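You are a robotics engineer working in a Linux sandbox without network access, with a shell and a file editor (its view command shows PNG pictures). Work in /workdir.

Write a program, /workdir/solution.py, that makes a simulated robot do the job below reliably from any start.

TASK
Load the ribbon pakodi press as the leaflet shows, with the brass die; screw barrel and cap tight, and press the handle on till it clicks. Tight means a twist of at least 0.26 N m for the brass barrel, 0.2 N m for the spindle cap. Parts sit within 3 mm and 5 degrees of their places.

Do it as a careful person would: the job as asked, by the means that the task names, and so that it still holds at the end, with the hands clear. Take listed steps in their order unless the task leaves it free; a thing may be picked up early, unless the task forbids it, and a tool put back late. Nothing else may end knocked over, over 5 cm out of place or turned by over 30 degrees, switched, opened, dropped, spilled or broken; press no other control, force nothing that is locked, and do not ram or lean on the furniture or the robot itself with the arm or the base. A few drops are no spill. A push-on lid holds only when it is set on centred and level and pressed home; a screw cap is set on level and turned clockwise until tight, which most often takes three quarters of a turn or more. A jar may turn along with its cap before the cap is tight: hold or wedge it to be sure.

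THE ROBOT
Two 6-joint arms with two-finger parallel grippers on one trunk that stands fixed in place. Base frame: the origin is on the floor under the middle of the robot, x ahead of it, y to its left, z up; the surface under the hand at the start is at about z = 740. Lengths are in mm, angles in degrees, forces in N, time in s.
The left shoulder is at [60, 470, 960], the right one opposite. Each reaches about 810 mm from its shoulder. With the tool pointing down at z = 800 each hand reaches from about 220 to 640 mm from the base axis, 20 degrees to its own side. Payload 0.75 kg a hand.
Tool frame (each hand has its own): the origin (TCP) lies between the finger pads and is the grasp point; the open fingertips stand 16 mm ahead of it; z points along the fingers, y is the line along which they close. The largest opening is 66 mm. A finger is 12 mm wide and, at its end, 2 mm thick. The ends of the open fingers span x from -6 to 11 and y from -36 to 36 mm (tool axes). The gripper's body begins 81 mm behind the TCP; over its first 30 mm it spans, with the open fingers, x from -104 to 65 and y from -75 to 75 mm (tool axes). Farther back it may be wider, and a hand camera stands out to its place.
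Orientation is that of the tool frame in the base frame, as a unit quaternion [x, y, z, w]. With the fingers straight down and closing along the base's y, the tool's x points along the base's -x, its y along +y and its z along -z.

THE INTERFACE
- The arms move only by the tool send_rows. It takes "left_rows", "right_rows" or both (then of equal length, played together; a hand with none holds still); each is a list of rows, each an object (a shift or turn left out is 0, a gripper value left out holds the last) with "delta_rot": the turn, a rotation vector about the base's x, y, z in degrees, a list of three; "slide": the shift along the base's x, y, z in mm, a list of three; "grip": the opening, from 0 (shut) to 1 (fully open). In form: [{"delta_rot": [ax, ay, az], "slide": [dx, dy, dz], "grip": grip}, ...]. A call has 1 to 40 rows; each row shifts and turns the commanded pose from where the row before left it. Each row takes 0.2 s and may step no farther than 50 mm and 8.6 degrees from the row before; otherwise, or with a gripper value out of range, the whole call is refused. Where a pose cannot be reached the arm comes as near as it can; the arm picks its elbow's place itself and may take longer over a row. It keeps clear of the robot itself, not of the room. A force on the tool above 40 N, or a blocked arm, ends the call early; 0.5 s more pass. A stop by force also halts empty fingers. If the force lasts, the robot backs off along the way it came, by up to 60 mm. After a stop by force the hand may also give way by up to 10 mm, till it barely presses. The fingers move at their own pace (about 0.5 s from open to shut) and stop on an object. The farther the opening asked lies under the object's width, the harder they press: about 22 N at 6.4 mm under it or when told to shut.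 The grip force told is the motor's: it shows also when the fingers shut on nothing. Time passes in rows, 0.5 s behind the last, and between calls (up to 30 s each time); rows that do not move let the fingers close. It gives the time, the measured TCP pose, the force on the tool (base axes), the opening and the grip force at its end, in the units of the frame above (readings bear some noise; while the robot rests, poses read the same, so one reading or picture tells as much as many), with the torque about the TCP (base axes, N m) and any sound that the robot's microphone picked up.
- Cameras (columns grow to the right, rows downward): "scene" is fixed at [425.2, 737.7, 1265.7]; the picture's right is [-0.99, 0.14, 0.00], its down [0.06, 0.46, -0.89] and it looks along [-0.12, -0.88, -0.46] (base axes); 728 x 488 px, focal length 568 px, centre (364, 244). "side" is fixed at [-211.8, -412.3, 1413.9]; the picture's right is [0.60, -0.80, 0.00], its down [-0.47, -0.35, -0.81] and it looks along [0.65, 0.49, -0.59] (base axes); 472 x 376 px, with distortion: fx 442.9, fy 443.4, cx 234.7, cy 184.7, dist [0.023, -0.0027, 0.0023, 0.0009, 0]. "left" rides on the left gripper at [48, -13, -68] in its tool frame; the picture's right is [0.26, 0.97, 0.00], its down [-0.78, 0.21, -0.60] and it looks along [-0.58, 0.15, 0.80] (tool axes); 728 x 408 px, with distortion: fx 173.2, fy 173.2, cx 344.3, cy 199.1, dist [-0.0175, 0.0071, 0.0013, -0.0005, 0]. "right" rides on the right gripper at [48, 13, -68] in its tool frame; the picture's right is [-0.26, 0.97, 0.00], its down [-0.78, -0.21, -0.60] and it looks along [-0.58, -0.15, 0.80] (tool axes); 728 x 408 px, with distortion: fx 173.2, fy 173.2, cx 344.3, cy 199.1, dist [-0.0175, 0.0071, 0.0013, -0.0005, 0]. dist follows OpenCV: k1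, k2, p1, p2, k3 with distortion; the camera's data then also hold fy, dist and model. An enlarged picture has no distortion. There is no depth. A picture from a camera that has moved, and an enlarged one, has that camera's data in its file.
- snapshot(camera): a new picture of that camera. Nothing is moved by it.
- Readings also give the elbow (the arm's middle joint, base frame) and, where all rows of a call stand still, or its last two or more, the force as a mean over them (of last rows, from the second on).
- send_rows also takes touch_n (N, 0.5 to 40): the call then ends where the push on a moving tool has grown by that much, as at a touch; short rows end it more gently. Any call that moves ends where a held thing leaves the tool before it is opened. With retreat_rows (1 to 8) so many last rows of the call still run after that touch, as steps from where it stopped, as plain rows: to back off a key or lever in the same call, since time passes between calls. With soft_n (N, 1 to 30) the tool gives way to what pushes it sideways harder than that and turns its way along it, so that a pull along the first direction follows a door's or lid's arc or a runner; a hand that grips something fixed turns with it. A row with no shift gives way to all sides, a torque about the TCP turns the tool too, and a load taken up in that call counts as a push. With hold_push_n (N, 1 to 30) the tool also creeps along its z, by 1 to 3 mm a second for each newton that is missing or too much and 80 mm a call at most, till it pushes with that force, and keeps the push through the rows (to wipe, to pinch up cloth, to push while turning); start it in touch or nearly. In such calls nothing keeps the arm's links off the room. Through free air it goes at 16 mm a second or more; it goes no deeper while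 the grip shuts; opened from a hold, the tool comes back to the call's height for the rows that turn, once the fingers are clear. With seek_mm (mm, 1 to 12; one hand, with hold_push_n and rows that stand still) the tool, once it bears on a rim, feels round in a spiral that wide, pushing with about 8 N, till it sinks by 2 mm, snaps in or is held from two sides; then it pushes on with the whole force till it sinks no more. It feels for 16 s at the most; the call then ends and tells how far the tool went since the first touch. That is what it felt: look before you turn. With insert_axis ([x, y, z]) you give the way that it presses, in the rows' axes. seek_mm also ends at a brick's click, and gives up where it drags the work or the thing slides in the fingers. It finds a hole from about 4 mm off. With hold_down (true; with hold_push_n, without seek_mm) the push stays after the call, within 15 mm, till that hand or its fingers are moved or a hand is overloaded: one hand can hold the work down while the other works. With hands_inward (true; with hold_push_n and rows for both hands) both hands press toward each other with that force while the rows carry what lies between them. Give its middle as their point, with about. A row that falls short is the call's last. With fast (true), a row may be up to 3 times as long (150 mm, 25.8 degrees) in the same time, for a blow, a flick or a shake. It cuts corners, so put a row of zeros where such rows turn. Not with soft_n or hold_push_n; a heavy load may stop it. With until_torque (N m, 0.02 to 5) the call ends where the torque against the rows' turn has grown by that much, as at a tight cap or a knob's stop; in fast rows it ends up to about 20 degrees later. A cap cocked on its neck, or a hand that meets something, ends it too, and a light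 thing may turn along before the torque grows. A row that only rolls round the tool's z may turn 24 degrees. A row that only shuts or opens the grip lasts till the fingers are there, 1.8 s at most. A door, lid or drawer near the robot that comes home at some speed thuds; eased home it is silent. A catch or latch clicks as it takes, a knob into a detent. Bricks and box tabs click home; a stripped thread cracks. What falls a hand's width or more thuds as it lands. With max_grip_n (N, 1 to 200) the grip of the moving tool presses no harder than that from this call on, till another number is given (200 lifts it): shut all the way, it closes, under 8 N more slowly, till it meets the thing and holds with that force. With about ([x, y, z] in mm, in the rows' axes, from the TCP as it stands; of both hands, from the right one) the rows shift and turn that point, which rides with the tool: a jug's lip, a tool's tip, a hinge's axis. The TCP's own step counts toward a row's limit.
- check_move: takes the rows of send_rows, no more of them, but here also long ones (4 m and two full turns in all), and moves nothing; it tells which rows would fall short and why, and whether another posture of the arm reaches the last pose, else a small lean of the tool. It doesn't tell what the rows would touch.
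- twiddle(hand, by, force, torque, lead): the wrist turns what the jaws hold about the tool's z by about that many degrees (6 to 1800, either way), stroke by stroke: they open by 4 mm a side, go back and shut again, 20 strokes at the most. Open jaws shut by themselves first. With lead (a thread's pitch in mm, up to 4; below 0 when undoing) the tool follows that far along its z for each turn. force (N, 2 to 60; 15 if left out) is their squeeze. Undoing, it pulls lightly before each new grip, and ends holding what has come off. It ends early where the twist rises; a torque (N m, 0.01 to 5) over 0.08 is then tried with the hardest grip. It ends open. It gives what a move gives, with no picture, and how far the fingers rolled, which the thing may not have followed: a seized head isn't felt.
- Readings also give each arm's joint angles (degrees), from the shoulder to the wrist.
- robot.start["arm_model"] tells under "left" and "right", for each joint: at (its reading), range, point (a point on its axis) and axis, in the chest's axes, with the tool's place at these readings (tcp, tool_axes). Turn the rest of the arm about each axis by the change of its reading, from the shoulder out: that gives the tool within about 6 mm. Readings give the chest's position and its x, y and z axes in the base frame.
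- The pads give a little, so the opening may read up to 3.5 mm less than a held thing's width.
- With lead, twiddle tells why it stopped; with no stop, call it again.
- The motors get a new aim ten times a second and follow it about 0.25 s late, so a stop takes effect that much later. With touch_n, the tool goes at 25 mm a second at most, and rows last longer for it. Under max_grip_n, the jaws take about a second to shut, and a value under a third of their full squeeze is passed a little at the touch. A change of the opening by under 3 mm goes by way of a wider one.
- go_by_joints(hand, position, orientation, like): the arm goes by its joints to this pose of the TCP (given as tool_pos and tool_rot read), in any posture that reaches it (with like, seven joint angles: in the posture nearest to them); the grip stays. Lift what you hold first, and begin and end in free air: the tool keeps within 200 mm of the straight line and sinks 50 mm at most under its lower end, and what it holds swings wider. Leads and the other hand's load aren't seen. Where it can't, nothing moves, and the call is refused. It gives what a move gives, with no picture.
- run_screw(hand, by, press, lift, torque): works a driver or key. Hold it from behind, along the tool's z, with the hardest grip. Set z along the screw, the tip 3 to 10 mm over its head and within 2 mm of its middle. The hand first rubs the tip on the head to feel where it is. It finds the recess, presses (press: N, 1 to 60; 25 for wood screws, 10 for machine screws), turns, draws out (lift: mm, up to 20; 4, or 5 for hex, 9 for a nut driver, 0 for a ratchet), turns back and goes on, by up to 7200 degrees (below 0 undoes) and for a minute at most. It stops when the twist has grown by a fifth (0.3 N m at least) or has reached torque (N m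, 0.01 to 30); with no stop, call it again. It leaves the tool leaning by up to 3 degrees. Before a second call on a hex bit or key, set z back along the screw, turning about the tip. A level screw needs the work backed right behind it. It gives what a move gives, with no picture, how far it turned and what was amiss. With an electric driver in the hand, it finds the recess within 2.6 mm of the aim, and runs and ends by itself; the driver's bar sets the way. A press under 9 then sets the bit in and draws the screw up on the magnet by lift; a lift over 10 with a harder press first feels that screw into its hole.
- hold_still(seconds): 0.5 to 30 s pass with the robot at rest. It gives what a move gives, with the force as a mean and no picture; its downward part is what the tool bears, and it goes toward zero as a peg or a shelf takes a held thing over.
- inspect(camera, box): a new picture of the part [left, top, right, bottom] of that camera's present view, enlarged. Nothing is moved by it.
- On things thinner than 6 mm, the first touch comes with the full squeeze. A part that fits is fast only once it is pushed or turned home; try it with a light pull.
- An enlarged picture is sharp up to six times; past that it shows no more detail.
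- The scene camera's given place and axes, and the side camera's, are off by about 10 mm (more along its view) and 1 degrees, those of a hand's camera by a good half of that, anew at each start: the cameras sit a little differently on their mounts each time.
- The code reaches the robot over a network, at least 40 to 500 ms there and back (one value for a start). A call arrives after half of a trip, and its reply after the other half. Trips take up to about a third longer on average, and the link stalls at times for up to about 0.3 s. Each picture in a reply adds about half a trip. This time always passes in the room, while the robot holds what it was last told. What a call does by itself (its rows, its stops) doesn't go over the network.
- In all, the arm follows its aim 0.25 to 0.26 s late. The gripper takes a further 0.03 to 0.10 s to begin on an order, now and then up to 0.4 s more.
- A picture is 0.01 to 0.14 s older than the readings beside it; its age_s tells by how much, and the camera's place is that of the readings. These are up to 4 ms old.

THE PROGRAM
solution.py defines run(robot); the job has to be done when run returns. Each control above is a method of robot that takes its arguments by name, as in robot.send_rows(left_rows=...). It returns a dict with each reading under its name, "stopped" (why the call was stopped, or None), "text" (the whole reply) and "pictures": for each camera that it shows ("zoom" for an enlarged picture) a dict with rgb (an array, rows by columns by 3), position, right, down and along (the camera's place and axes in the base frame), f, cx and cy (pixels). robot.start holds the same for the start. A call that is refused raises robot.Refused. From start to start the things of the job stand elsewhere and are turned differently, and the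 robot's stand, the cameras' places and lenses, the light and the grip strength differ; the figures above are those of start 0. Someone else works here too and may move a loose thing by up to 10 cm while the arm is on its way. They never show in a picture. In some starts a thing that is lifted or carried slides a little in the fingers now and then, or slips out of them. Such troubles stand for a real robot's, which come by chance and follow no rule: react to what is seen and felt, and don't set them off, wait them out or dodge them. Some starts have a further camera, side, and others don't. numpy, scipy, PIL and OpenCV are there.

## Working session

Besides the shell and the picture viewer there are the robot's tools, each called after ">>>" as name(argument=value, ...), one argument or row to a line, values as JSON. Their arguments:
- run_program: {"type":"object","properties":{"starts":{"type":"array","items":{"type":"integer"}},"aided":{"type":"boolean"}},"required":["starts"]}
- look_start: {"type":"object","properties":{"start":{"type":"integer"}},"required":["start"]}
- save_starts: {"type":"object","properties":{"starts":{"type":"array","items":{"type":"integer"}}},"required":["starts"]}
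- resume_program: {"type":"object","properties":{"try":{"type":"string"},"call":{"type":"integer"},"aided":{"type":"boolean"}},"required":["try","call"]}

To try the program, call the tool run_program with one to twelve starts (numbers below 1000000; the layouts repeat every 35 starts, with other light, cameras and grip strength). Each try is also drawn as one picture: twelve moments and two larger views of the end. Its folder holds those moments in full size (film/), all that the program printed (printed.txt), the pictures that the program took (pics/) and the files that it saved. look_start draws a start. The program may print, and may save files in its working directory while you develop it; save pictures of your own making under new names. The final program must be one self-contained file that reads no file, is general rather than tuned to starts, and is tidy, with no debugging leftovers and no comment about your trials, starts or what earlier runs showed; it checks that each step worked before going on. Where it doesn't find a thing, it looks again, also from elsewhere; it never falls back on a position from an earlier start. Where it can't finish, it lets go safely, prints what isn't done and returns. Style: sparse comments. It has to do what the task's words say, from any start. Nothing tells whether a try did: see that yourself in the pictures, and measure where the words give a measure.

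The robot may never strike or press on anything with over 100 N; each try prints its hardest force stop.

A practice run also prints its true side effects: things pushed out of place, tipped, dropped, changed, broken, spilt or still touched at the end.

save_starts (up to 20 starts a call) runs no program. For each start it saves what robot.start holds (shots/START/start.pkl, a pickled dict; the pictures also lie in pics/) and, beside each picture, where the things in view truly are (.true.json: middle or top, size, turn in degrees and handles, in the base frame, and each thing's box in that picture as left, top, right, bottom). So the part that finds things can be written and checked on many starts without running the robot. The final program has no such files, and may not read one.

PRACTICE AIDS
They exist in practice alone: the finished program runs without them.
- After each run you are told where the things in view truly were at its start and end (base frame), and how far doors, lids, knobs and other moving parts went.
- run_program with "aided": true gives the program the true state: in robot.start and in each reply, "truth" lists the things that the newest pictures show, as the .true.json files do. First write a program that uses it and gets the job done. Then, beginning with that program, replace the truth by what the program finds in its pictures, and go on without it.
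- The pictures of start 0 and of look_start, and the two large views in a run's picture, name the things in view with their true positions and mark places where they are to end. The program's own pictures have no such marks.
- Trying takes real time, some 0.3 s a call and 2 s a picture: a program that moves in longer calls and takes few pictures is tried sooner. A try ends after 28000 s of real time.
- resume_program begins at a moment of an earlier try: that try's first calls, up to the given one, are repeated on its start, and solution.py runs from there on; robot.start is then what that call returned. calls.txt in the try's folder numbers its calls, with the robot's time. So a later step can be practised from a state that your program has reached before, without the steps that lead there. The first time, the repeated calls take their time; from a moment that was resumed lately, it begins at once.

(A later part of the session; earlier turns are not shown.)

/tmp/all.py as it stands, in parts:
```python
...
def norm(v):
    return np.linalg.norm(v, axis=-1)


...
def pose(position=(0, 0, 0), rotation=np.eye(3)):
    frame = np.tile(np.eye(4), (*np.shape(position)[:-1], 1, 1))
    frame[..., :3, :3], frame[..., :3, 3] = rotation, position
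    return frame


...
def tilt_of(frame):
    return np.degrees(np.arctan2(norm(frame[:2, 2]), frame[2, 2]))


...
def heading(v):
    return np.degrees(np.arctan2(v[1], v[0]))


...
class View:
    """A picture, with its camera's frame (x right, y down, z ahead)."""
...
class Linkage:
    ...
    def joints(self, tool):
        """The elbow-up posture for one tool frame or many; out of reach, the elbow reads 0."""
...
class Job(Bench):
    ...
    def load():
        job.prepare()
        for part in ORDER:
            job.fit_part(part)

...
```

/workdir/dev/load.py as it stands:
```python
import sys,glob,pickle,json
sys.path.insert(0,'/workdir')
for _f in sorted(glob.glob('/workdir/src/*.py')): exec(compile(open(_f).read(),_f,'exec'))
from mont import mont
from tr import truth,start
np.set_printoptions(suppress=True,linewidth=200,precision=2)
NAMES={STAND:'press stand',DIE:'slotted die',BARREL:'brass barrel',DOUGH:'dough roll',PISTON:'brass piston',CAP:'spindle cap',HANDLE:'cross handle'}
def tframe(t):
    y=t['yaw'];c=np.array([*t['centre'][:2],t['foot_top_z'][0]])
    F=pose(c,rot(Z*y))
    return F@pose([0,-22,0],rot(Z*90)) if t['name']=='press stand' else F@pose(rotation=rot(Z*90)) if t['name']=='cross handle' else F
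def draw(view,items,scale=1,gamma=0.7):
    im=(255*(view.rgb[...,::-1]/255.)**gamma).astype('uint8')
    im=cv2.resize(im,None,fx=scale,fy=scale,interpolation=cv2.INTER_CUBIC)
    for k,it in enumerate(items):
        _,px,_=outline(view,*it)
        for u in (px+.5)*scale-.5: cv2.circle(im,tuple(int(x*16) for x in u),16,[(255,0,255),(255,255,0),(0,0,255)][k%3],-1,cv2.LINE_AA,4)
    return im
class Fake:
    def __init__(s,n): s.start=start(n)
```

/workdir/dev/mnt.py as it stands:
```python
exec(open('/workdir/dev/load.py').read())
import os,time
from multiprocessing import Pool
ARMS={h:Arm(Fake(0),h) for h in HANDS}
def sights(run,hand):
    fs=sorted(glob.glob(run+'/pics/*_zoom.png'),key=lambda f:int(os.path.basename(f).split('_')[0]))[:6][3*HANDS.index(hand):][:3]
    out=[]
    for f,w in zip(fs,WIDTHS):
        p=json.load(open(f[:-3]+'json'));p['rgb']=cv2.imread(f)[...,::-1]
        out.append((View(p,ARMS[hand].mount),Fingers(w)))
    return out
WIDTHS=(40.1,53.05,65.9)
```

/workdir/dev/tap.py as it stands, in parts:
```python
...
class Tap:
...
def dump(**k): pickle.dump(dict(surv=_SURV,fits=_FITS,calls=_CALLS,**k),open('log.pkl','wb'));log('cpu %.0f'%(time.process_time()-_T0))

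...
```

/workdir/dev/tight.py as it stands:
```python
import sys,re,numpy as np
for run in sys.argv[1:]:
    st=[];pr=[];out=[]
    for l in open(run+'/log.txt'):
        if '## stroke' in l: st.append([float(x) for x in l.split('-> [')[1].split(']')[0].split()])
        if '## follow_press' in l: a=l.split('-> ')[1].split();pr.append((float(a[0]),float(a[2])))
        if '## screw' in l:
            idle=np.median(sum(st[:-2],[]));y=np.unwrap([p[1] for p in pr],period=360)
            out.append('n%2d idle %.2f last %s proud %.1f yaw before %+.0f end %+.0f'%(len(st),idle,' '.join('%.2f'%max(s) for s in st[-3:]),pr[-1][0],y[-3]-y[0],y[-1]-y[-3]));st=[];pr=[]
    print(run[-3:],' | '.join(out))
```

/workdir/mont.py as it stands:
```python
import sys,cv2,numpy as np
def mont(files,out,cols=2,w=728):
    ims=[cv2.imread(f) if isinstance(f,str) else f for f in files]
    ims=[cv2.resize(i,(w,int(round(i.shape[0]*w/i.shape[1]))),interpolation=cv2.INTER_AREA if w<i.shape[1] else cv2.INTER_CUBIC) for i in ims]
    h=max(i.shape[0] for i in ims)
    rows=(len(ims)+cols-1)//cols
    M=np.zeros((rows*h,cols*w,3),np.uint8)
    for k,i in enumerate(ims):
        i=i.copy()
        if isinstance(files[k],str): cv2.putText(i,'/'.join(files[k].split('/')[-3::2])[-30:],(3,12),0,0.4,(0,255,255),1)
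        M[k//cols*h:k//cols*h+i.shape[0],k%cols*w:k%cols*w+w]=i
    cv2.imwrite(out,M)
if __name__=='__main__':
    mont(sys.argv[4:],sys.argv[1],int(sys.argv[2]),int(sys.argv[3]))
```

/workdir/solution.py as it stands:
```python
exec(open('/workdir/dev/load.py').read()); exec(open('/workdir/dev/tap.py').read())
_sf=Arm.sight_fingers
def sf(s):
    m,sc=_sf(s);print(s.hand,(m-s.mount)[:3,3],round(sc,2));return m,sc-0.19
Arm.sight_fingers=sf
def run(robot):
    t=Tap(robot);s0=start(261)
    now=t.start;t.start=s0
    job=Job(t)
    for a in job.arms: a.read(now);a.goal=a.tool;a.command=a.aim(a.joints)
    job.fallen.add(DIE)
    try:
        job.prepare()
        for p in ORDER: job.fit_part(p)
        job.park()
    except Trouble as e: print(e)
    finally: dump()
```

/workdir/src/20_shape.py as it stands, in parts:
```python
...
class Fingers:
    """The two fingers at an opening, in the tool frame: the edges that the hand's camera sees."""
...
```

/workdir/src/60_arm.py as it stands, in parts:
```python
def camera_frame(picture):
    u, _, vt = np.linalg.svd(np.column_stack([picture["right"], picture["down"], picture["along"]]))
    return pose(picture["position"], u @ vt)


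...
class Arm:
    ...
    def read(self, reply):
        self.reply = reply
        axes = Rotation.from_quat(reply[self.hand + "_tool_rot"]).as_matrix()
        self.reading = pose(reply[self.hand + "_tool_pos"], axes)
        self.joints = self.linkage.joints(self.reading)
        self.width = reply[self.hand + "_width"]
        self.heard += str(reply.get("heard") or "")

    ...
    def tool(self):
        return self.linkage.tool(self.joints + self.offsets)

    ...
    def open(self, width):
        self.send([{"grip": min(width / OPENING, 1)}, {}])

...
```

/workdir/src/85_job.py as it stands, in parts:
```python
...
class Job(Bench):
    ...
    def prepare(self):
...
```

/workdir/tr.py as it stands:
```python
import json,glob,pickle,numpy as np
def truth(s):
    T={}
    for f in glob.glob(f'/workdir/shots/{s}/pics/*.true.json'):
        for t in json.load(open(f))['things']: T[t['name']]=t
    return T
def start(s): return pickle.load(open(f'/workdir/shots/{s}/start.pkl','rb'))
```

```bash
cd /workdir; grep "## TRUE\|## TROUBLE" runs/040_start261/log.txt | cut -c1-160; python3 dev/tight.py runs/040_start261 | cut -c1-250; cat src/*.py > solution.py; python3 -m py_compile solution.py && echo ok; awk 'length>120' solution.py | wc -l; cp solution.py dev/final_v041.py
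```

```text
208 ## TRUE slotted die [332.0, 262.0, 794.0] [784.0, 804.0]
213 ## TRUE slotted die [467.0, 355.0, 798.0] [790.0, 806.0]
221 ## TRUE slotted die [468.0, 355.0, 742.0] [740.0, 744.0]
298 ## TRUE slotted die [468.0, 354.0, 791.0] [788.0, 793.0]
576 ## TRUE spindle cap [442.0, -279.0, 792.0] [740.0, 845.0]
578 ## TROUBLE in pick the spindle cap is not where it was
896 ## TROUBLE in set_down the right arm was stopped: stopped in row 8 (right hand): the held thing left the tool; the commanded pose is now the measured one
897 ## TRUE cross handle [341.0, -355.0, 752.0] [735.0, 769.0]
997 ## TRUE cross handle [360.0, -352.0, 753.0] [740.0, 766.0]
261 n14 idle 0.08 last 0.12 0.46 0.52 proud -1.3 yaw before -2 end -3 | n14 idle 0.13 last 0.17 0.43 0.78 proud 0.1 yaw before +1 end -1
ok
0
```

>>> run_program(
  starts=[262,263,264,265,266,267,268,269,270,271,272,273],
)

```text
start 262: the program ran to its end; ended at 945 s after 659 calls; force stops 0; side effects: none; picture: runs/041_start262/film.png
truly, at the start (base frame, mm): press stand middle [351.0, -32.0, 791.0], turned 47.0 degrees; slotted die middle [356.0, 286.0, 768.0], turned -87.0 degrees; dough roll middle [636.0, 316.0, 773.0], turned -3.0 degrees; brass piston middle [515.0, -55.0, 753.0], turned 24.0 degrees; brass barrel middle [537.0, 33.0, 785.0], turned -22.0 degrees; spindle cap middle [448.0, -275.0, 792.0], turned 157.0 degrees; cross handle middle [374.0, -237.0, 753.0], turned -95.0 degrees; sev die middle [360.0, 200.0, 768.0], turned -87.0 degrees; die rest middle [358.0, 243.0, 753.0], turned -87.0 degrees; steel saucer middle [520.0, 310.0, 746.0], turned -90.0 degrees
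truly, at the end (base frame, mm): press stand middle [353.0, -31.0, 791.0], turned 47.0 degrees; slotted die middle [370.0, -47.0, 830.0], turned -64.0 degrees; dough roll middle [369.0, -44.0, 865.0], turned -44.0 degrees; brass piston middle [368.0, -46.0, 911.0], turned 47.0 degrees; brass barrel middle [369.0, -46.0, 877.0], turned 20.0 degrees; spindle cap middle [369.0, -46.0, 962.0], turned 149.0 degrees; cross handle middle [369.0, -46.0, 1013.0], turned 107.0 degrees; steel saucer middle [520.0, 310.0, 746.0], turned -90.0 degrees; die rest middle [358.0, 243.0, 753.0], turned -87.0 degrees; sev die middle [360.0, 200.0, 768.0], turned -87.0 degrees
The press is loaded.

start 263: the program ran to its end; ended at 1354 s after 1144 calls; force stops 0; side effects: none; picture: runs/041_start263/film.png
truly, at the start (base frame, mm): press stand middle [514.0, -74.0, 791.0], turned -88.0 degrees; slotted die middle [376.0, 257.0, 768.0], turned -93.0 degrees; dough roll middle [463.0, 106.0, 773.0], turned -103.0 degrees; brass piston middle [622.0, -268.0, 753.0], turned 55.0 degrees; brass barrel middle [572.0, 103.0, 785.0], turned 165.0 degrees; spindle cap middle [346.0, -66.0, 792.0], turned 177.0 degrees; cross handle middle [402.0, -250.0, 753.0], turned -92.0 degrees; sev die middle [372.0, 171.0, 768.0], turned -93.0 degrees; die rest middle [374.0, 214.0, 753.0], turned -93.0 degrees; steel saucer middle [520.0, 260.0, 746.0], turned -90.0 degrees
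truly, at the end (base frame, mm): press stand middle [530.0, -23.0, 791.0], turned -92.0 degrees; slotted die middle [508.0, -21.0, 830.0], turned -93.0 degrees; dough roll middle [509.0, -24.0, 865.0], turned -58.0 degrees; brass piston middle [556.0, -326.0, 753.0], turned 145.0 degrees; brass barrel middle [508.0, -22.0, 877.0], turned 152.0 degrees; spindle cap middle [346.0, -66.0, 792.0], turned 177.0 degrees; cross handle middle [402.0, -250.0, 753.0], turned -92.0 degrees; die rest middle [374.0, 214.0, 753.0], turned -93.0 degrees; steel saucer middle [520.0, 260.0, 746.0], turned -90.0 degrees; sev die middle [372.0, 171.0, 768.0], turned -93.0 degrees
Fitting the brass die: the press is not where it was.
Fitting the piston: the press is not where it was.
Fitting the piston: the press is not where it was.
Fitting the piston: the press is not where it was.
Fitting the piston: the press is not where it was.
Fitting the piston: the press is not where it was.
Fitting the piston: the press is not where it was.
Gave up: the piston could not be fitted.
Not fitted: piston, spindle cap, handle.

start 264: the program ran to its end; ended at 983 s after 798 calls; force stops 0; side effects: none; picture: runs/041_start264/film.png
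truly, at the start (base frame, mm): press stand middle [373.0, 29.0, 791.0], turned 82.0 degrees; slotted die middle [283.0, 390.0, 768.0], turned -105.0 degrees; dough roll middle [435.0, 529.0, 773.0], turned 138.0 degrees; brass piston middle [274.0, -224.0, 753.0], turned 87.0 degrees; brass barrel middle [219.0, 197.0, 785.0], turned -171.0 degrees; spindle cap middle [225.0, 74.0, 792.0], turned -132.0 degrees; cross handle middle [259.0, -130.0, 753.0], turned 166.0 degrees; steel saucer middle [420.0, 410.0, 746.0], turned -90.0 degrees; die rest middle [272.0, 348.0, 753.0], turned -105.0 degrees; sev die middle [260.0, 307.0, 768.0], turned -105.0 degrees; leaflet middle [615.0, 21.0, 873.0], turned -99.0 degrees
truly, at the end (base frame, mm): press stand middle [373.0, 31.0, 791.0], turned 81.0 degrees; slotted die middle [395.0, 28.0, 830.0], turned -99.0 degrees; dough roll middle [394.0, 28.0, 865.0], turned 82.0 degrees; brass piston middle [394.0, 27.0, 911.0], turned 24.0 degrees; brass barrel middle [394.0, 27.0, 877.0], turned -17.0 degrees; spindle cap middle [394.0, 27.0, 962.0], turned 41.0 degrees; cross handle middle [394.0, 27.0, 1013.0], turned 81.0 degrees; steel saucer middle [420.0, 410.0, 746.0], turned -90.0 degrees; sev die middle [260.0, 307.0, 768.0], turned -105.0 degrees; die rest middle [272.0, 348.0, 753.0], turned -105.0 degrees
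Fitting the dough roll: the dough roll is not where it was.
The press is loaded.

start 265: the program ran to its end; ended at 829 s after 711 calls; force stops 0; side effects: none; picture: runs/041_start265/film.png
truly, at the start (base frame, mm): press stand middle [360.0, 8.0, 791.0], turned 53.0 degrees; slotted die middle [355.0, 297.0, 768.0], turned -89.0 degrees; dough roll middle [424.0, 383.0, 773.0], turned -115.0 degrees; brass piston middle [544.0, 138.0, 753.0], turned 93.0 degrees; brass barrel middle [582.0, -20.0, 785.0], turned 165.0 degrees; spindle cap middle [403.0, -166.0, 792.0], turned 95.0 degrees; cross handle middle [578.0, -304.0, 753.0], turned 46.0 degrees; sev die middle [356.0, 211.0, 768.0], turned -89.0 degrees; die rest middle [356.0, 254.0, 753.0], turned -89.0 degrees; steel saucer middle [520.0, 310.0, 746.0], turned -90.0 degrees
truly, at the end (base frame, mm): press stand middle [360.0, 9.0, 791.0], turned 52.0 degrees; slotted die middle [378.0, -3.0, 830.0], turned 173.0 degrees; dough roll middle [377.0, -4.0, 865.0], turned -130.0 degrees; brass piston middle [377.0, -4.0, 911.0], turned 66.0 degrees; brass barrel middle [378.0, -4.0, 877.0], turned 88.0 degrees; spindle cap middle [378.0, -4.0, 962.0], turned -8.0 degrees; cross handle middle [378.0, -4.0, 1013.0], turned -8.0 degrees; die rest middle [356.0, 254.0, 753.0], turned -89.0 degrees; steel saucer middle [520.0, 310.0, 746.0], turned -90.0 degrees; sev die middle [356.0, 211.0, 768.0], turned -89.0 degrees
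The press is loaded.

start 266: the program ran to its end; ended at 1239 s after 863 calls; force stops 0; side effects: none; picture: runs/041_start266/film.png
truly, at the start (base frame, mm): press stand middle [477.0, -43.0, 791.0], turned -12.0 degrees; slotted die middle [296.0, 202.0, 768.0], turned -60.0 degrees; dough roll middle [479.0, 231.0, 773.0], turned -165.0 degrees; brass piston middle [279.0, -120.0, 753.0], turned 94.0 degrees; brass barrel middle [517.0, 150.0, 785.0], turned -39.0 degrees; spindle cap middle [349.0, -268.0, 792.0], turned 68.0 degrees; cross handle middle [449.0, -222.0, 753.0], turned 78.0 degrees; sev die middle [340.0, 128.0, 768.0], turned -60.0 degrees; die rest middle [318.0, 165.0, 753.0], turned -60.0 degrees; steel saucer middle [470.0, 310.0, 746.0], turned -90.0 degrees
truly, at the end (base frame, mm): press stand middle [476.0, -43.0, 791.0], turned -14.0 degrees; slotted die middle [471.0, -64.0, 830.0], turned -8.0 degrees; dough roll middle [471.0, -64.0, 865.0], turned 136.0 degrees; brass piston middle [471.0, -64.0, 911.0], turned 54.0 degrees; brass barrel middle [471.0, -64.0, 877.0], turned -132.0 degrees; spindle cap middle [471.0, -64.0, 962.0], turned -51.0 degrees; cross handle middle [471.0, -64.0, 1013.0], turned -14.0 degrees; steel saucer middle [470.0, 310.0, 746.0], turned -90.0 degrees; die rest middle [318.0, 165.0, 753.0], turned -60.0 degrees; sev die middle [340.0, 128.0, 768.0], turned -60.0 degrees
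Fitting the dough roll: the dough roll is not where it was.
The press is loaded.

start 267: the program ran to its end; ended at 986 s after 916 calls; force stops 0; side effects: none; picture: runs/041_start267/film.png
truly, at the start (base frame, mm): press stand middle [547.0, 141.0, 791.0], turned -175.0 degrees; slotted die middle [441.0, 412.0, 768.0], turned -90.0 degrees; dough roll middle [590.0, 284.0, 773.0], turned -72.0 degrees; brass piston middle [516.0, -177.0, 753.0], turned -94.0 degrees; brass barrel middle [420.0, -11.0, 785.0], turned -19.0 degrees; spindle cap middle [605.0, -175.0, 792.0], turned 123.0 degrees; cross handle middle [434.0, -83.0, 753.0], turned 177.0 degrees; sev die middle [442.0, 326.0, 768.0], turned -90.0 degrees; die rest middle [441.0, 369.0, 753.0], turned -90.0 degrees
truly, at the end (base frame, mm): press stand middle [545.0, 140.0, 791.0], turned -177.0 degrees; slotted die middle [544.0, 162.0, 830.0], turned 3.0 degrees; dough roll middle [545.0, 162.0, 865.0], turned 5.0 degrees; brass piston middle [544.0, 162.0, 911.0], turned -166.0 degrees; brass barrel middle [544.0, 162.0, 877.0], turned 66.0 degrees; spindle cap middle [544.0, 162.0, 962.0], turned -163.0 degrees; cross handle middle [544.0, 162.0, 1013.0], turned -177.0 degrees; sev die middle [442.0, 326.0, 768.0], turned -90.0 degrees; die rest middle [441.0, 369.0, 753.0], turned -90.0 degrees; steel saucer middle [570.0, 410.0, 746.0], turned -90.0 degrees
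The press is loaded.

start 268: the program ran to its end; ended at 1060 s after 838 calls; force stops 0; side effects: none; picture: runs/041_start268/film.png
truly, at the start (base frame, mm): press stand middle [489.0, -6.0, 791.0], turned -78.0 degrees; slotted die middle [314.0, 186.0, 768.0], turned -90.0 degrees; dough roll middle [353.0, 0.0, 773.0], turned 79.0 degrees; brass piston middle [335.0, -93.0, 753.0], turned 145.0 degrees; brass barrel middle [581.0, 272.0, 785.0], turned 14.0 degrees; spindle cap middle [482.0, -243.0, 792.0], turned -17.0 degrees; cross handle middle [385.0, -362.0, 753.0], turned 12.0 degrees; sev die middle [314.0, 100.0, 768.0], turned -90.0 degrees; die rest middle [314.0, 143.0, 753.0], turned -90.0 degrees; steel saucer middle [470.0, 260.0, 746.0], turned -90.0 degrees; leaflet middle [716.0, -30.0, 873.0], turned -88.0 degrees
truly, at the end (base frame, mm): press stand middle [490.0, -6.0, 791.0], turned -79.0 degrees; slotted die middle [468.0, -11.0, 830.0], turned -79.0 degrees; dough roll middle [469.0, -10.0, 865.0], turned 5.0 degrees; brass piston middle [469.0, -9.0, 911.0], turned -126.0 degrees; brass barrel middle [469.0, -10.0, 877.0], turned -13.0 degrees; spindle cap middle [469.0, -10.0, 962.0], turned 23.0 degrees; cross handle middle [469.0, -10.0, 1013.0], turned -78.0 degrees; steel saucer middle [470.0, 260.0, 746.0], turned -90.0 degrees; die rest middle [314.0, 143.0, 753.0], turned -90.0 degrees
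The press is loaded.

start 269: the program ran to its end; ended at 1100 s after 875 calls; force stops 0; side effects: none; picture: runs/041_start269/film.png
truly, at the start (base frame, mm): press stand middle [277.0, 124.0, 791.0], turned -1.0 degrees; slotted die middle [285.0, 429.0, 768.0], turned -105.0 degrees; dough roll middle [475.0, 452.0, 773.0], turned 104.0 degrees; brass piston middle [443.0, -131.0, 753.0], turned -37.0 degrees; brass barrel middle [445.0, 221.0, 785.0], turned -23.0 degrees; spindle cap middle [442.0, 53.0, 792.0], turned -162.0 degrees; cross handle middle [267.0, -200.0, 753.0], turned 69.0 degrees; sev die middle [263.0, 346.0, 768.0], turned -105.0 degrees; die rest middle [274.0, 388.0, 753.0], turned -105.0 degrees; steel saucer middle [420.0, 410.0, 746.0], turned -90.0 degrees; leaflet middle [675.0, 124.0, 873.0], turned -103.0 degrees
truly, at the end (base frame, mm): press stand middle [278.0, 124.0, 791.0], turned -2.0 degrees; slotted die middle [278.0, 102.0, 830.0], turned -122.0 degrees; dough roll middle [278.0, 103.0, 865.0], turned -82.0 degrees; brass piston middle [277.0, 101.0, 911.0], turned 16.0 degrees; brass barrel middle [277.0, 102.0, 877.0], turned -69.0 degrees; spindle cap middle [277.0, 102.0, 962.0], turned 143.0 degrees; cross handle middle [277.0, 102.0, 1013.0], turned -122.0 degrees; steel saucer middle [420.0, 410.0, 746.0], turned -90.0 degrees; sev die middle [263.0, 346.0, 768.0], turned -105.0 degrees; die rest middle [274.0, 388.0, 753.0], turned -105.0 degrees
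Fitting the piston: the piston is not where it was.
The press is loaded.

start 270: the program ran to its end; ended at 935 s after 758 calls; force stops 0; side effects: none; picture: runs/041_start270/film.png
truly, at the start (base frame, mm): press stand middle [431.0, -119.0, 791.0], turned -118.0 degrees; slotted die middle [311.0, 165.0, 768.0], turned -96.0 degrees; dough roll middle [433.0, 316.0, 773.0], turned 131.0 degrees; brass piston middle [284.0, -312.0, 753.0], turned 155.0 degrees; brass barrel middle [471.0, 104.0, 785.0], turned -131.0 degrees; spindle cap middle [267.0, -54.0, 792.0], turned 172.0 degrees; cross handle middle [387.0, -414.0, 753.0], turned -65.0 degrees; sev die middle [301.0, 80.0, 768.0], turned -96.0 degrees; die rest middle [306.0, 122.0, 753.0], turned -96.0 degrees; steel saucer middle [470.0, 210.0, 746.0], turned -90.0 degrees
truly, at the end (base frame, mm): press stand middle [431.0, -119.0, 791.0], turned -119.0 degrees; slotted die middle [412.0, -108.0, 830.0], turned -60.0 degrees; dough roll middle [411.0, -108.0, 865.0], turned 148.0 degrees; brass piston middle [411.0, -109.0, 911.0], turned 135.0 degrees; brass barrel middle [412.0, -108.0, 877.0], turned 150.0 degrees; spindle cap middle [412.0, -108.0, 962.0], turned 133.0 degrees; cross handle middle [412.0, -108.0, 1013.0], turned 121.0 degrees; steel saucer middle [470.0, 210.0, 746.0], turned -90.0 degrees; empty tin middle [610.0, 610.0, 763.0], turned -90.0 degrees
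Fitting the piston: the piston is not where it was.
The press is loaded.

start 271: the program ran to its end; ended at 1170 s after 805 calls; force stops 0; side effects: none; picture: runs/041_start271/film.png
truly, at the start (base frame, mm): press stand middle [471.0, -91.0, 791.0], turned 90.0 degrees; slotted die middle [319.0, 107.0, 768.0], turned -89.0 degrees; dough roll middle [284.0, -88.0, 773.0], turned -138.0 degrees; brass piston middle [507.0, -301.0, 753.0], turned -54.0 degrees; brass barrel middle [401.0, 323.0, 785.0], turned 42.0 degrees; spindle cap middle [331.0, -415.0, 792.0], turned 157.0 degrees; cross handle middle [399.0, -278.0, 753.0], turned 93.0 degrees; sev die middle [321.0, 21.0, 768.0], turned -89.0 degrees; die rest middle [320.0, 64.0, 753.0], turned -89.0 degrees; steel saucer middle [470.0, 210.0, 746.0], turned -90.0 degrees; leaflet middle [685.0, -189.0, 873.0], turned -93.0 degrees
truly, at the end (base frame, mm): press stand middle [466.0, -83.0, 791.0], turned 85.0 degrees; slotted die middle [488.0, -85.0, 830.0], turned -93.0 degrees; dough roll middle [490.0, -84.0, 865.0], turned 88.0 degrees; brass piston middle [487.0, -86.0, 911.0], turned -14.0 degrees; brass barrel middle [488.0, -85.0, 877.0], turned 146.0 degrees; spindle cap middle [488.0, -85.0, 962.0], turned -141.0 degrees; cross handle middle [488.0, -85.0, 1013.0], turned 85.0 degrees; steel saucer middle [470.0, 210.0, 746.0], turned -90.0 degrees; empty tin middle [610.0, 610.0, 763.0], turned -90.0 degrees; leaflet middle [685.0, -189.0, 873.0], turned -93.0 degrees
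The press is loaded.

start 272: the program ran to its end; ended at 1228 s after 787 calls; force stops 0; side effects: none; picture: runs/041_start272/film.png
truly, at the start (base frame, mm): press stand middle [396.0, 53.0, 791.0], turned 105.0 degrees; slotted die middle [364.0, 384.0, 768.0], turned -97.0 degrees; dough roll middle [546.0, 245.0, 773.0], turned 56.0 degrees; brass piston middle [549.0, -181.0, 753.0], turned -106.0 degrees; brass barrel middle [555.0, 114.0, 785.0], turned -170.0 degrees; spindle cap middle [569.0, -12.0, 792.0], turned -135.0 degrees; cross handle middle [366.0, -124.0, 753.0], turned 42.0 degrees; sev die middle [353.0, 299.0, 768.0], turned -97.0 degrees; die rest middle [359.0, 342.0, 753.0], turned -97.0 degrees
truly, at the end (base frame, mm): press stand middle [396.0, 53.0, 791.0], turned 104.0 degrees; slotted die middle [418.0, 59.0, 830.0], turned -141.0 degrees; dough roll middle [418.0, 58.0, 865.0], turned 30.0 degrees; brass piston middle [417.0, 58.0, 911.0], turned -97.0 degrees; brass barrel middle [418.0, 59.0, 877.0], turned -100.0 degrees; spindle cap middle [418.0, 59.0, 962.0], turned 172.0 degrees; cross handle middle [418.0, 59.0, 1013.0], turned 45.0 degrees; sev die middle [353.0, 299.0, 768.0], turned -97.0 degrees; die rest middle [359.0, 342.0, 753.0], turned -97.0 degrees; steel saucer middle [520.0, 410.0, 746.0], turned -90.0 degrees
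The press is loaded.

start 273: the program ran to its end; ended at 1042 s after 760 calls; force stops 0; side effects: none; picture: runs/041_start273/film.png
truly, at the start (base frame, mm): press stand middle [479.0, 111.0, 791.0], turned -170.0 degrees; slotted die middle [334.0, 403.0, 768.0], turned -86.0 degrees; dough roll middle [547.0, 461.0, 773.0], turned 62.0 degrees; brass piston middle [330.0, 91.0, 753.0], turned 83.0 degrees; brass barrel middle [303.0, 199.0, 785.0], turned -162.0 degrees; spindle cap middle [434.0, -48.0, 792.0], turned 76.0 degrees; cross handle middle [589.0, -130.0, 753.0], turned -62.0 degrees; sev die middle [340.0, 317.0, 768.0], turned -86.0 degrees; die rest middle [337.0, 360.0, 753.0], turned -86.0 degrees
truly, at the end (base frame, mm): press stand middle [480.0, 111.0, 791.0], turned -170.0 degrees; slotted die middle [477.0, 133.0, 830.0], turned 8.0 degrees; dough roll middle [476.0, 133.0, 865.0], turned 34.0 degrees; brass piston middle [476.0, 133.0, 911.0], turned -28.0 degrees; brass barrel middle [476.0, 133.0, 877.0], turned -177.0 degrees; spindle cap middle [476.0, 133.0, 962.0], turned 119.0 degrees; cross handle middle [476.0, 133.0, 1013.0], turned 9.0 degrees; sev die middle [340.0, 317.0, 768.0], turned -86.0 degrees; die rest middle [337.0, 360.0, 753.0], turned -86.0 degrees; steel saucer middle [559.0, 392.0, 746.0], turned -110.0 degrees
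The press is loaded.
```

```bash
cd /workdir; cat > /tmp/t3.py <<'EOF'
exec(open('/workdir/dev/load.py').read())
import os
fs=sorted(glob.glob('runs/041_start263/pics/*_zoom.json'),key=lambda f:int(os.path.basename(f).split('_')[0]))
out=[]
for f in fs:
    p=json.load(open(f));n=int(os.path.basename(f).split('_')[0])
    if norm(np.subtract(p['position'],[508,-22,960]))<130 and n>480: out.append(f);print(n,p['position'],p['along'],p['f'])
mont([f[:-4]+'png' for f in out[-6:]],'/tmp/m1.png',2,640)
EOF
python3 /tmp/t3.py | tail -22
```

```text
588 [451.3, 38.2, 1015.0] [0.7546, -0.603, -0.2587] 510.1
589 [451.3, 38.2, 1015.2] [0.7547, -0.6031, -0.2585] 629.7
592 [453.5, 39.4, 969.9] [0.757, -0.5994, -0.26] 510.1
593 [453.5, 39.4, 969.7] [0.757, -0.5993, -0.2602] 506.2
595 [453.5, 39.4, 969.6] [0.757, -0.5993, -0.2604] 705.2
600 [453.1, 37.1, 974.0] [0.7589, -0.5976, -0.2588] 506.2
601 [453.1, 37.0, 974.1] [0.7589, -0.5976, -0.2588] 681.7
604 [451.8, 37.5, 968.6] [0.7633, -0.5984, -0.2436] 506.2
605 [451.3, 38.1, 969.0] [0.7631, -0.5986, -0.2436] 698.2
609 [455.1, 31.4, 1016.9] [0.7146, -0.5669, -0.41] 1017.2
630 [463.2, -35.0, 996.3] [0.6686, 0.712, -0.2147] 789.3
631 [463.2, -35.0, 996.4] [0.6686, 0.712, -0.2145] 518.1
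732 [431.0, -5.2, 999.5] [0.9, 0.3643, -0.2394] 802.9
733 [431.0, -5.3, 999.6] [0.9, 0.3643, -0.2393] 518.1
862 [459.7, -39.3, 997.1] [0.6201, 0.7549, -0.2136] 797.8
863 [459.6, -39.2, 996.9] [0.6201, 0.7549, -0.2138] 526.4
961 [458.6, -38.4, 995.3] [0.6225, 0.7541, -0.2093] 792.5
962 [458.6, -38.4, 995.4] [0.6225, 0.7541, -0.2092] 526.4
1064 [460.4, -38.4, 1001.9] [0.6169, 0.76, -0.2044] 789.3
1065 [460.4, -38.3, 1002.0] [0.6169, 0.7601, -0.2041] 514.4
1189 [459.0, -39.5, 999.1] [0.6177, 0.757, -0.2132] 802.9
1190 [459.0, -39.5, 999.1] [0.6178, 0.757, -0.2131] 526.0
```

View /tmp/m1.png

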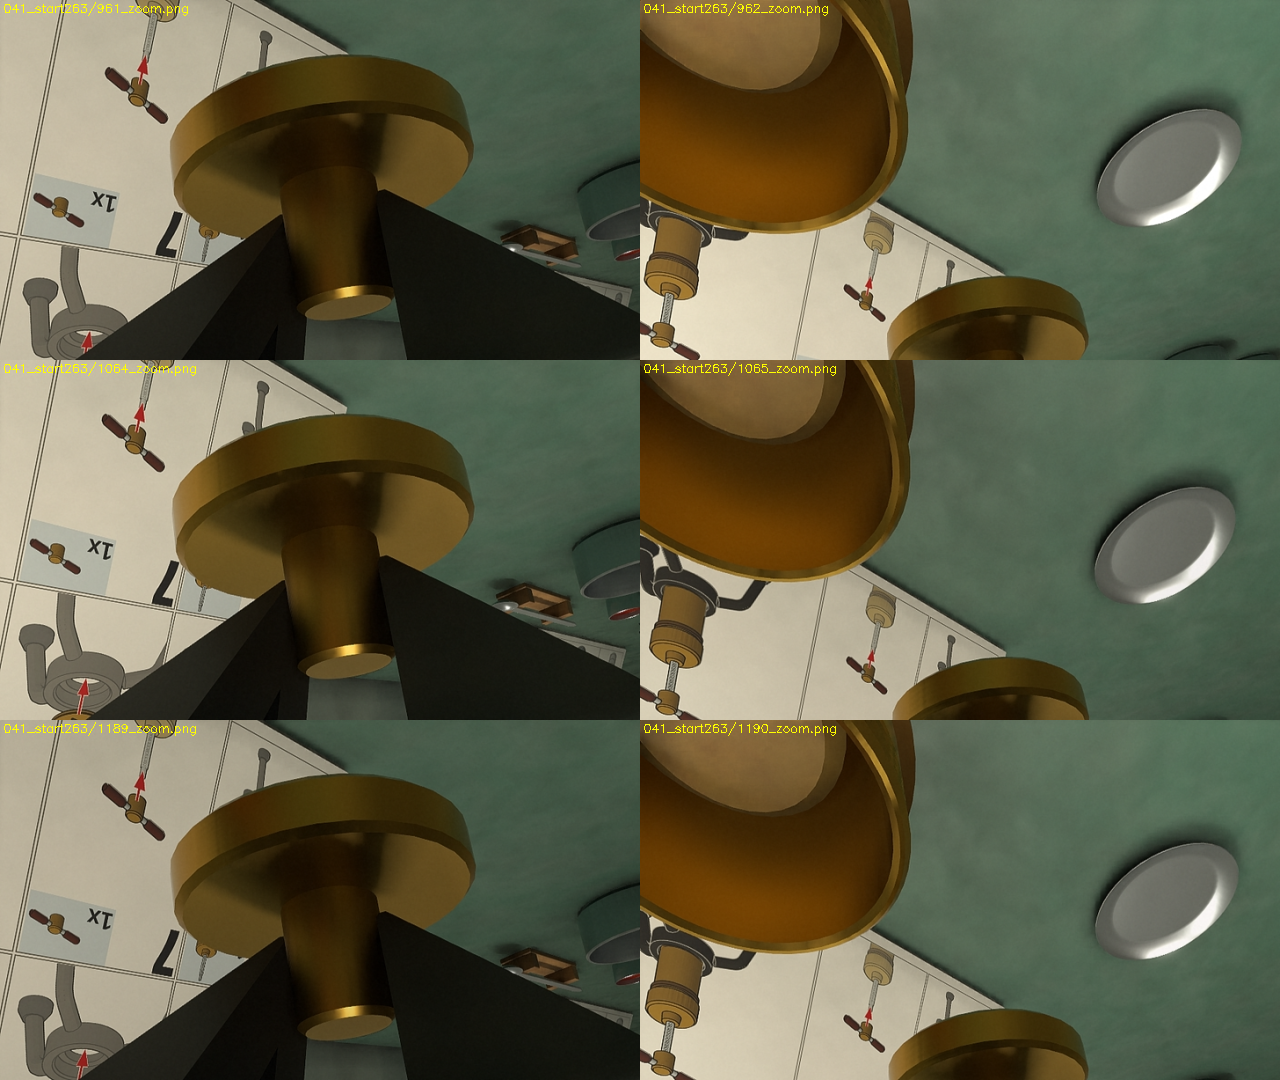

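```bash
cd /workdir; cat > dev/sol_prep.py <<'EOF'
exec(open('/workdir/dev/load.py').read()); exec(open('/workdir/dev/tap.py').read())
def run(robot):
    job=Job(Tap(robot))
    try:
        job.prepare()
        print([a.offsets for a in job.arms],job.places[STAND][:3,3])
    except Trouble as e: print(e)
    finally: dump()
EOF
cp dev/sol_prep.py solution.py
```

```text
(no output)
```

>>> run_program(
  starts=[263],
  aided=true,
)

```text
start 263: the program ran to its end; ended at 141 s after 120 calls; force stops 0; side effects: none; picture: runs/042_start263/film.png
truly, at the start (base frame, mm): press stand middle [514.0, -74.0, 791.0], turned -88.0 degrees; slotted die middle [376.0, 257.0, 768.0], turned -93.0 degrees; dough roll middle [463.0, 106.0, 773.0], turned -103.0 degrees; brass piston middle [622.0, -268.0, 753.0], turned 55.0 degrees; brass barrel middle [572.0, 103.0, 785.0], turned 165.0 degrees; spindle cap middle [346.0, -66.0, 792.0], turned 177.0 degrees; cross handle middle [402.0, -250.0, 753.0], turned -92.0 degrees; sev die middle [372.0, 171.0, 768.0], turned -93.0 degrees; die rest middle [374.0, 214.0, 753.0], turned -93.0 degrees; steel saucer middle [520.0, 260.0, 746.0], turned -90.0 degrees
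truly, at the end (base frame, mm): press stand middle [514.0, -74.0, 791.0], turned -88.0 degrees; slotted die middle [376.0, 257.0, 768.0], turned -93.0 degrees; dough roll middle [463.0, 106.0, 773.0], turned -103.0 degrees; brass piston middle [622.0, -268.0, 753.0], turned 55.0 degrees; brass barrel middle [572.0, 103.0, 785.0], turned 165.0 degrees; spindle cap middle [346.0, -66.0, 792.0], turned 177.0 degrees; cross handle middle [402.0, -250.0, 753.0], turned -92.0 degrees; die rest middle [374.0, 214.0, 753.0], turned -93.0 degrees; steel saucer middle [520.0, 260.0, 746.0], turned -90.0 degrees; sev die middle [372.0, 171.0, 768.0], turned -93.0 degrees
[array([-2.  ,  0.44, -0.25,  4.4 , -0.55,  0.04]), array([ 0.21,  0.49, -0.5 , -2.09,  1.67,  0.88])] [489.66 -78.42 740.28]
```

```bash
cd /workdir; cp dev/final_v041.py solution.py; grep "TRUE\|sight_fing\|calibrate\|fit stand\|## survey" runs/042_start263/log.txt | cut -c1-220; echo; cat runs/0[23]*/log.txt | grep "## calibrate" | grep -v TROUB | sed "s/.*None//; s/[][',]//g" | python3 -c "
import sys,numpy as np
np.set_printoptions(precision=2,suppress=True,linewidth=200)
A=np.loadtxt(sys.stdin).reshape(-1,6);print(len(A),A.mean(0),A.std(0),A.min(0),A.max(0));print(np.sort(A[:,0])[[0,1,2,3,4,-5,-4,-3,-2,-1]])"
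```

```text
12 ## sight_fingers [] -> [(58.8 -17.9 -75.5 t36 y76) 0.74] 
18 ## sight_fingers [] -> [(53.8 17.4 -73.7 t36 y105) 0.80] 
39 ## survey [[stand] 12] -> [stand] {'stand': '460 -91 740'}
43 fit stand 0.75 at 486.9 -70.1 734.1 d 26.8 20.7 -5.9 tilt -2.5 3.8 yaw 4.4
47 fit stand 0.75 at 491.3 -79.6 751.6 d -1.6 -13.4 17.8 tilt -3.7 3.3 yaw 3.3
50 fit stand 0.74 at 488.3 -75.1 741.8 d -8.3 -1.2 -9.6 tilt -2.9 3.7 yaw 4.0
52 fit stand 0.79 at 486.3 -67.8 727.9 d -7.7 2.7 -13.5 tilt -1.8 4.0 yaw 3.7
56 fit stand 0.83 at 485.0 -66.3 741.9 d -7.6 -1.3 14.2 tilt 2.6 0.7 yaw 2.4
58 fit stand 0.75 at 496.6 -81.0 743.6 d 10.5 -10.6 1.9 tilt 0.9 -0.1 yaw 0.0
60 fit stand 0.77 at 491.2 -64.2 744.9 d -5.3 18.3 1.3 tilt 2.8 0.1 yaw 2.3
62 fit stand 0.74 at 479.8 -72.7 738.4 d -11.5 -4.1 -6.4 tilt 1.6 1.8 yaw 2.6
64 ## calibrate [] -> None ['-2.0 0.4 -0.2 4.4 -0.5 0.0', '0.2 0.5 -0.5 -2.1 1.7 0.9']
120 ## survey [[brass die barrel dough roll piston spindle cap handle]] -> [dough roll piston handle barrel brass die spindle cap] {'stand': '490 -78 740', ' roll': '463 104 740', 'iston': '616 -269 740', 'andle': '396 -

102 [ 0.17  0.11 -0.12 -0.58  0.12  0.34] [0.92 0.2  0.23 2.57 1.29 1.97] [-2.1 -0.5 -0.6 -7.2 -3.6 -5.6] [2.3 0.6 0.4 4.5 2.7 4.6]
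[-2.1 -2.  -2.  -1.9 -1.8  1.5  1.5  1.6  2.2  2.3]
```

```bash
cd /workdir; cat > /tmp/t4.py <<'EOF'
exec(open('/workdir/dev/mnt.py').read())
L=pickle.load(open('runs/042_start263/log.pkl','rb'))
F=[f for f in L['fits'] if f['name']=='Fingers']
M={}
for h,k in (('left',0),('right',9)):
    f=max(F[k:k+9],key=lambda f:f['score']);M[h]=inv(f['F'])@f['cam']
OFF=dict(left=[-2.0,.44,-.25,4.4,-.55,.04],right=[.21,.49,-.5,-2.09,1.67,.88])
run='runs/041_start263'
fs=sorted(glob.glob(run+'/pics/*_zoom.json'),key=lambda f:int(os.path.basename(f).split('_')[0]))
for f in fs:
    p=json.load(open(f));n=int(os.path.basename(f).split('_')[0])
    if n>175: break
    if norm(np.subtract(p['position'],[490,-78,960]))>160: continue
    p['rgb']=cv2.imread(f[:-4]+'png')[...,::-1];R=[]
    for h in HANDS:
        a=ARMS[h];j=a.linkage.joints(camera_frame(p)@inv(a.mount));tool=a.linkage.tool(j+OFF[h]);v=View(p,tool@M[h])
        for g in ([490,-78,740],[506,-25,740]):
            S,sc=fit(v,STAND.shape,pose(g,rot(2*Z)),15,(3,3,6),[(Fingers(66),tool)]);R.append((round(sc,2)-0.01*tilt_of(S),h,S[:3,3].round(1),round(heading(S[:3,0]),1)))
    print(n,max(R,key=lambda r:r[0]))
EOF
python3 /tmp/t4.py
```

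```text
52 (np.float64(0.7574796105471961), 'left', array([492.4, -77.3, 740.2]), np.float64(1.3))
58 (np.float64(0.7470088998701696), 'left', array([490.2, -80. , 739.8]), np.float64(1.4))
61 (np.float64(0.7374017115866557), 'left', array([491.8, -78.7, 739.6]), np.float64(1.2))
63 (np.float64(0.7886298270519121), 'left', array([492.7, -76. , 741.1]), np.float64(1.1))
70 (np.float64(0.8232937250945287), 'right', array([490. , -76. , 741.2]), np.float64(1.9))
73 (np.float64(0.7468623852921545), 'right', array([508.3, -26.3, 740.5]), np.float64(2.4))
75 (np.float64(0.7367193851748379), 'right', array([508.3, -26.5, 740.5]), np.float64(2.4))
76 (np.float64(0.6876997256864035), 'right', array([508.5, -26.8, 740.8]), np.float64(2.5))
77 (np.float64(0.7671433727548008), 'right', array([508.2, -26.8, 740.5]), np.float64(2.4))
78 (np.float64(0.7570726912105382), 'right', array([508.2, -26.9, 740.7]), np.float64(2.3))
79 (np.float64(0.7468709201107444), 'right', array([508.2, -26.4, 740.5]), np.float64(2.4))
80 (np.float64(0.756832251372382), 'right', array([508.3, -26.4, 740.5]), np.float64(2.4))
81 (np.float64(0.7173113498688833), 'right', array([508.3, -27.1, 740.9]), np.float64(2.5))
82 (np.float64(0.6976131047582348), 'right', array([508.4, -27.1, 740.9]), np.float64(2.5))
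84 (np.float64(0.6769719396431094), 'right', array([508.5, -27.1, 741.1]), np.float64(2.5))
85 (np.float64(0.7566903481363331), 'right', array([508.2, -26.7, 740.6]), np.float64(2.4))
86 (np.float64(0.7568662881600503), 'right', array([508.3, -26.5, 740.6]), np.float64(2.4))
87 (np.float64(0.7366623950376929), 'right', array([508.2, -26.6, 740.6]), np.float64(2.4))
88 (np.float64(0.7467253261305936), 'right', array([508.3, -26.6, 740.6]), np.float64(2.4))
91 (np.float64(0.7473455034066057), 'right', array([509.1, -26.8, 740.1]), np.float64(2.1))
94 (np.float64(0.7836060610125699), 'right', array([507.9, -23.4, 741.3]), np.float64(2.5))
```

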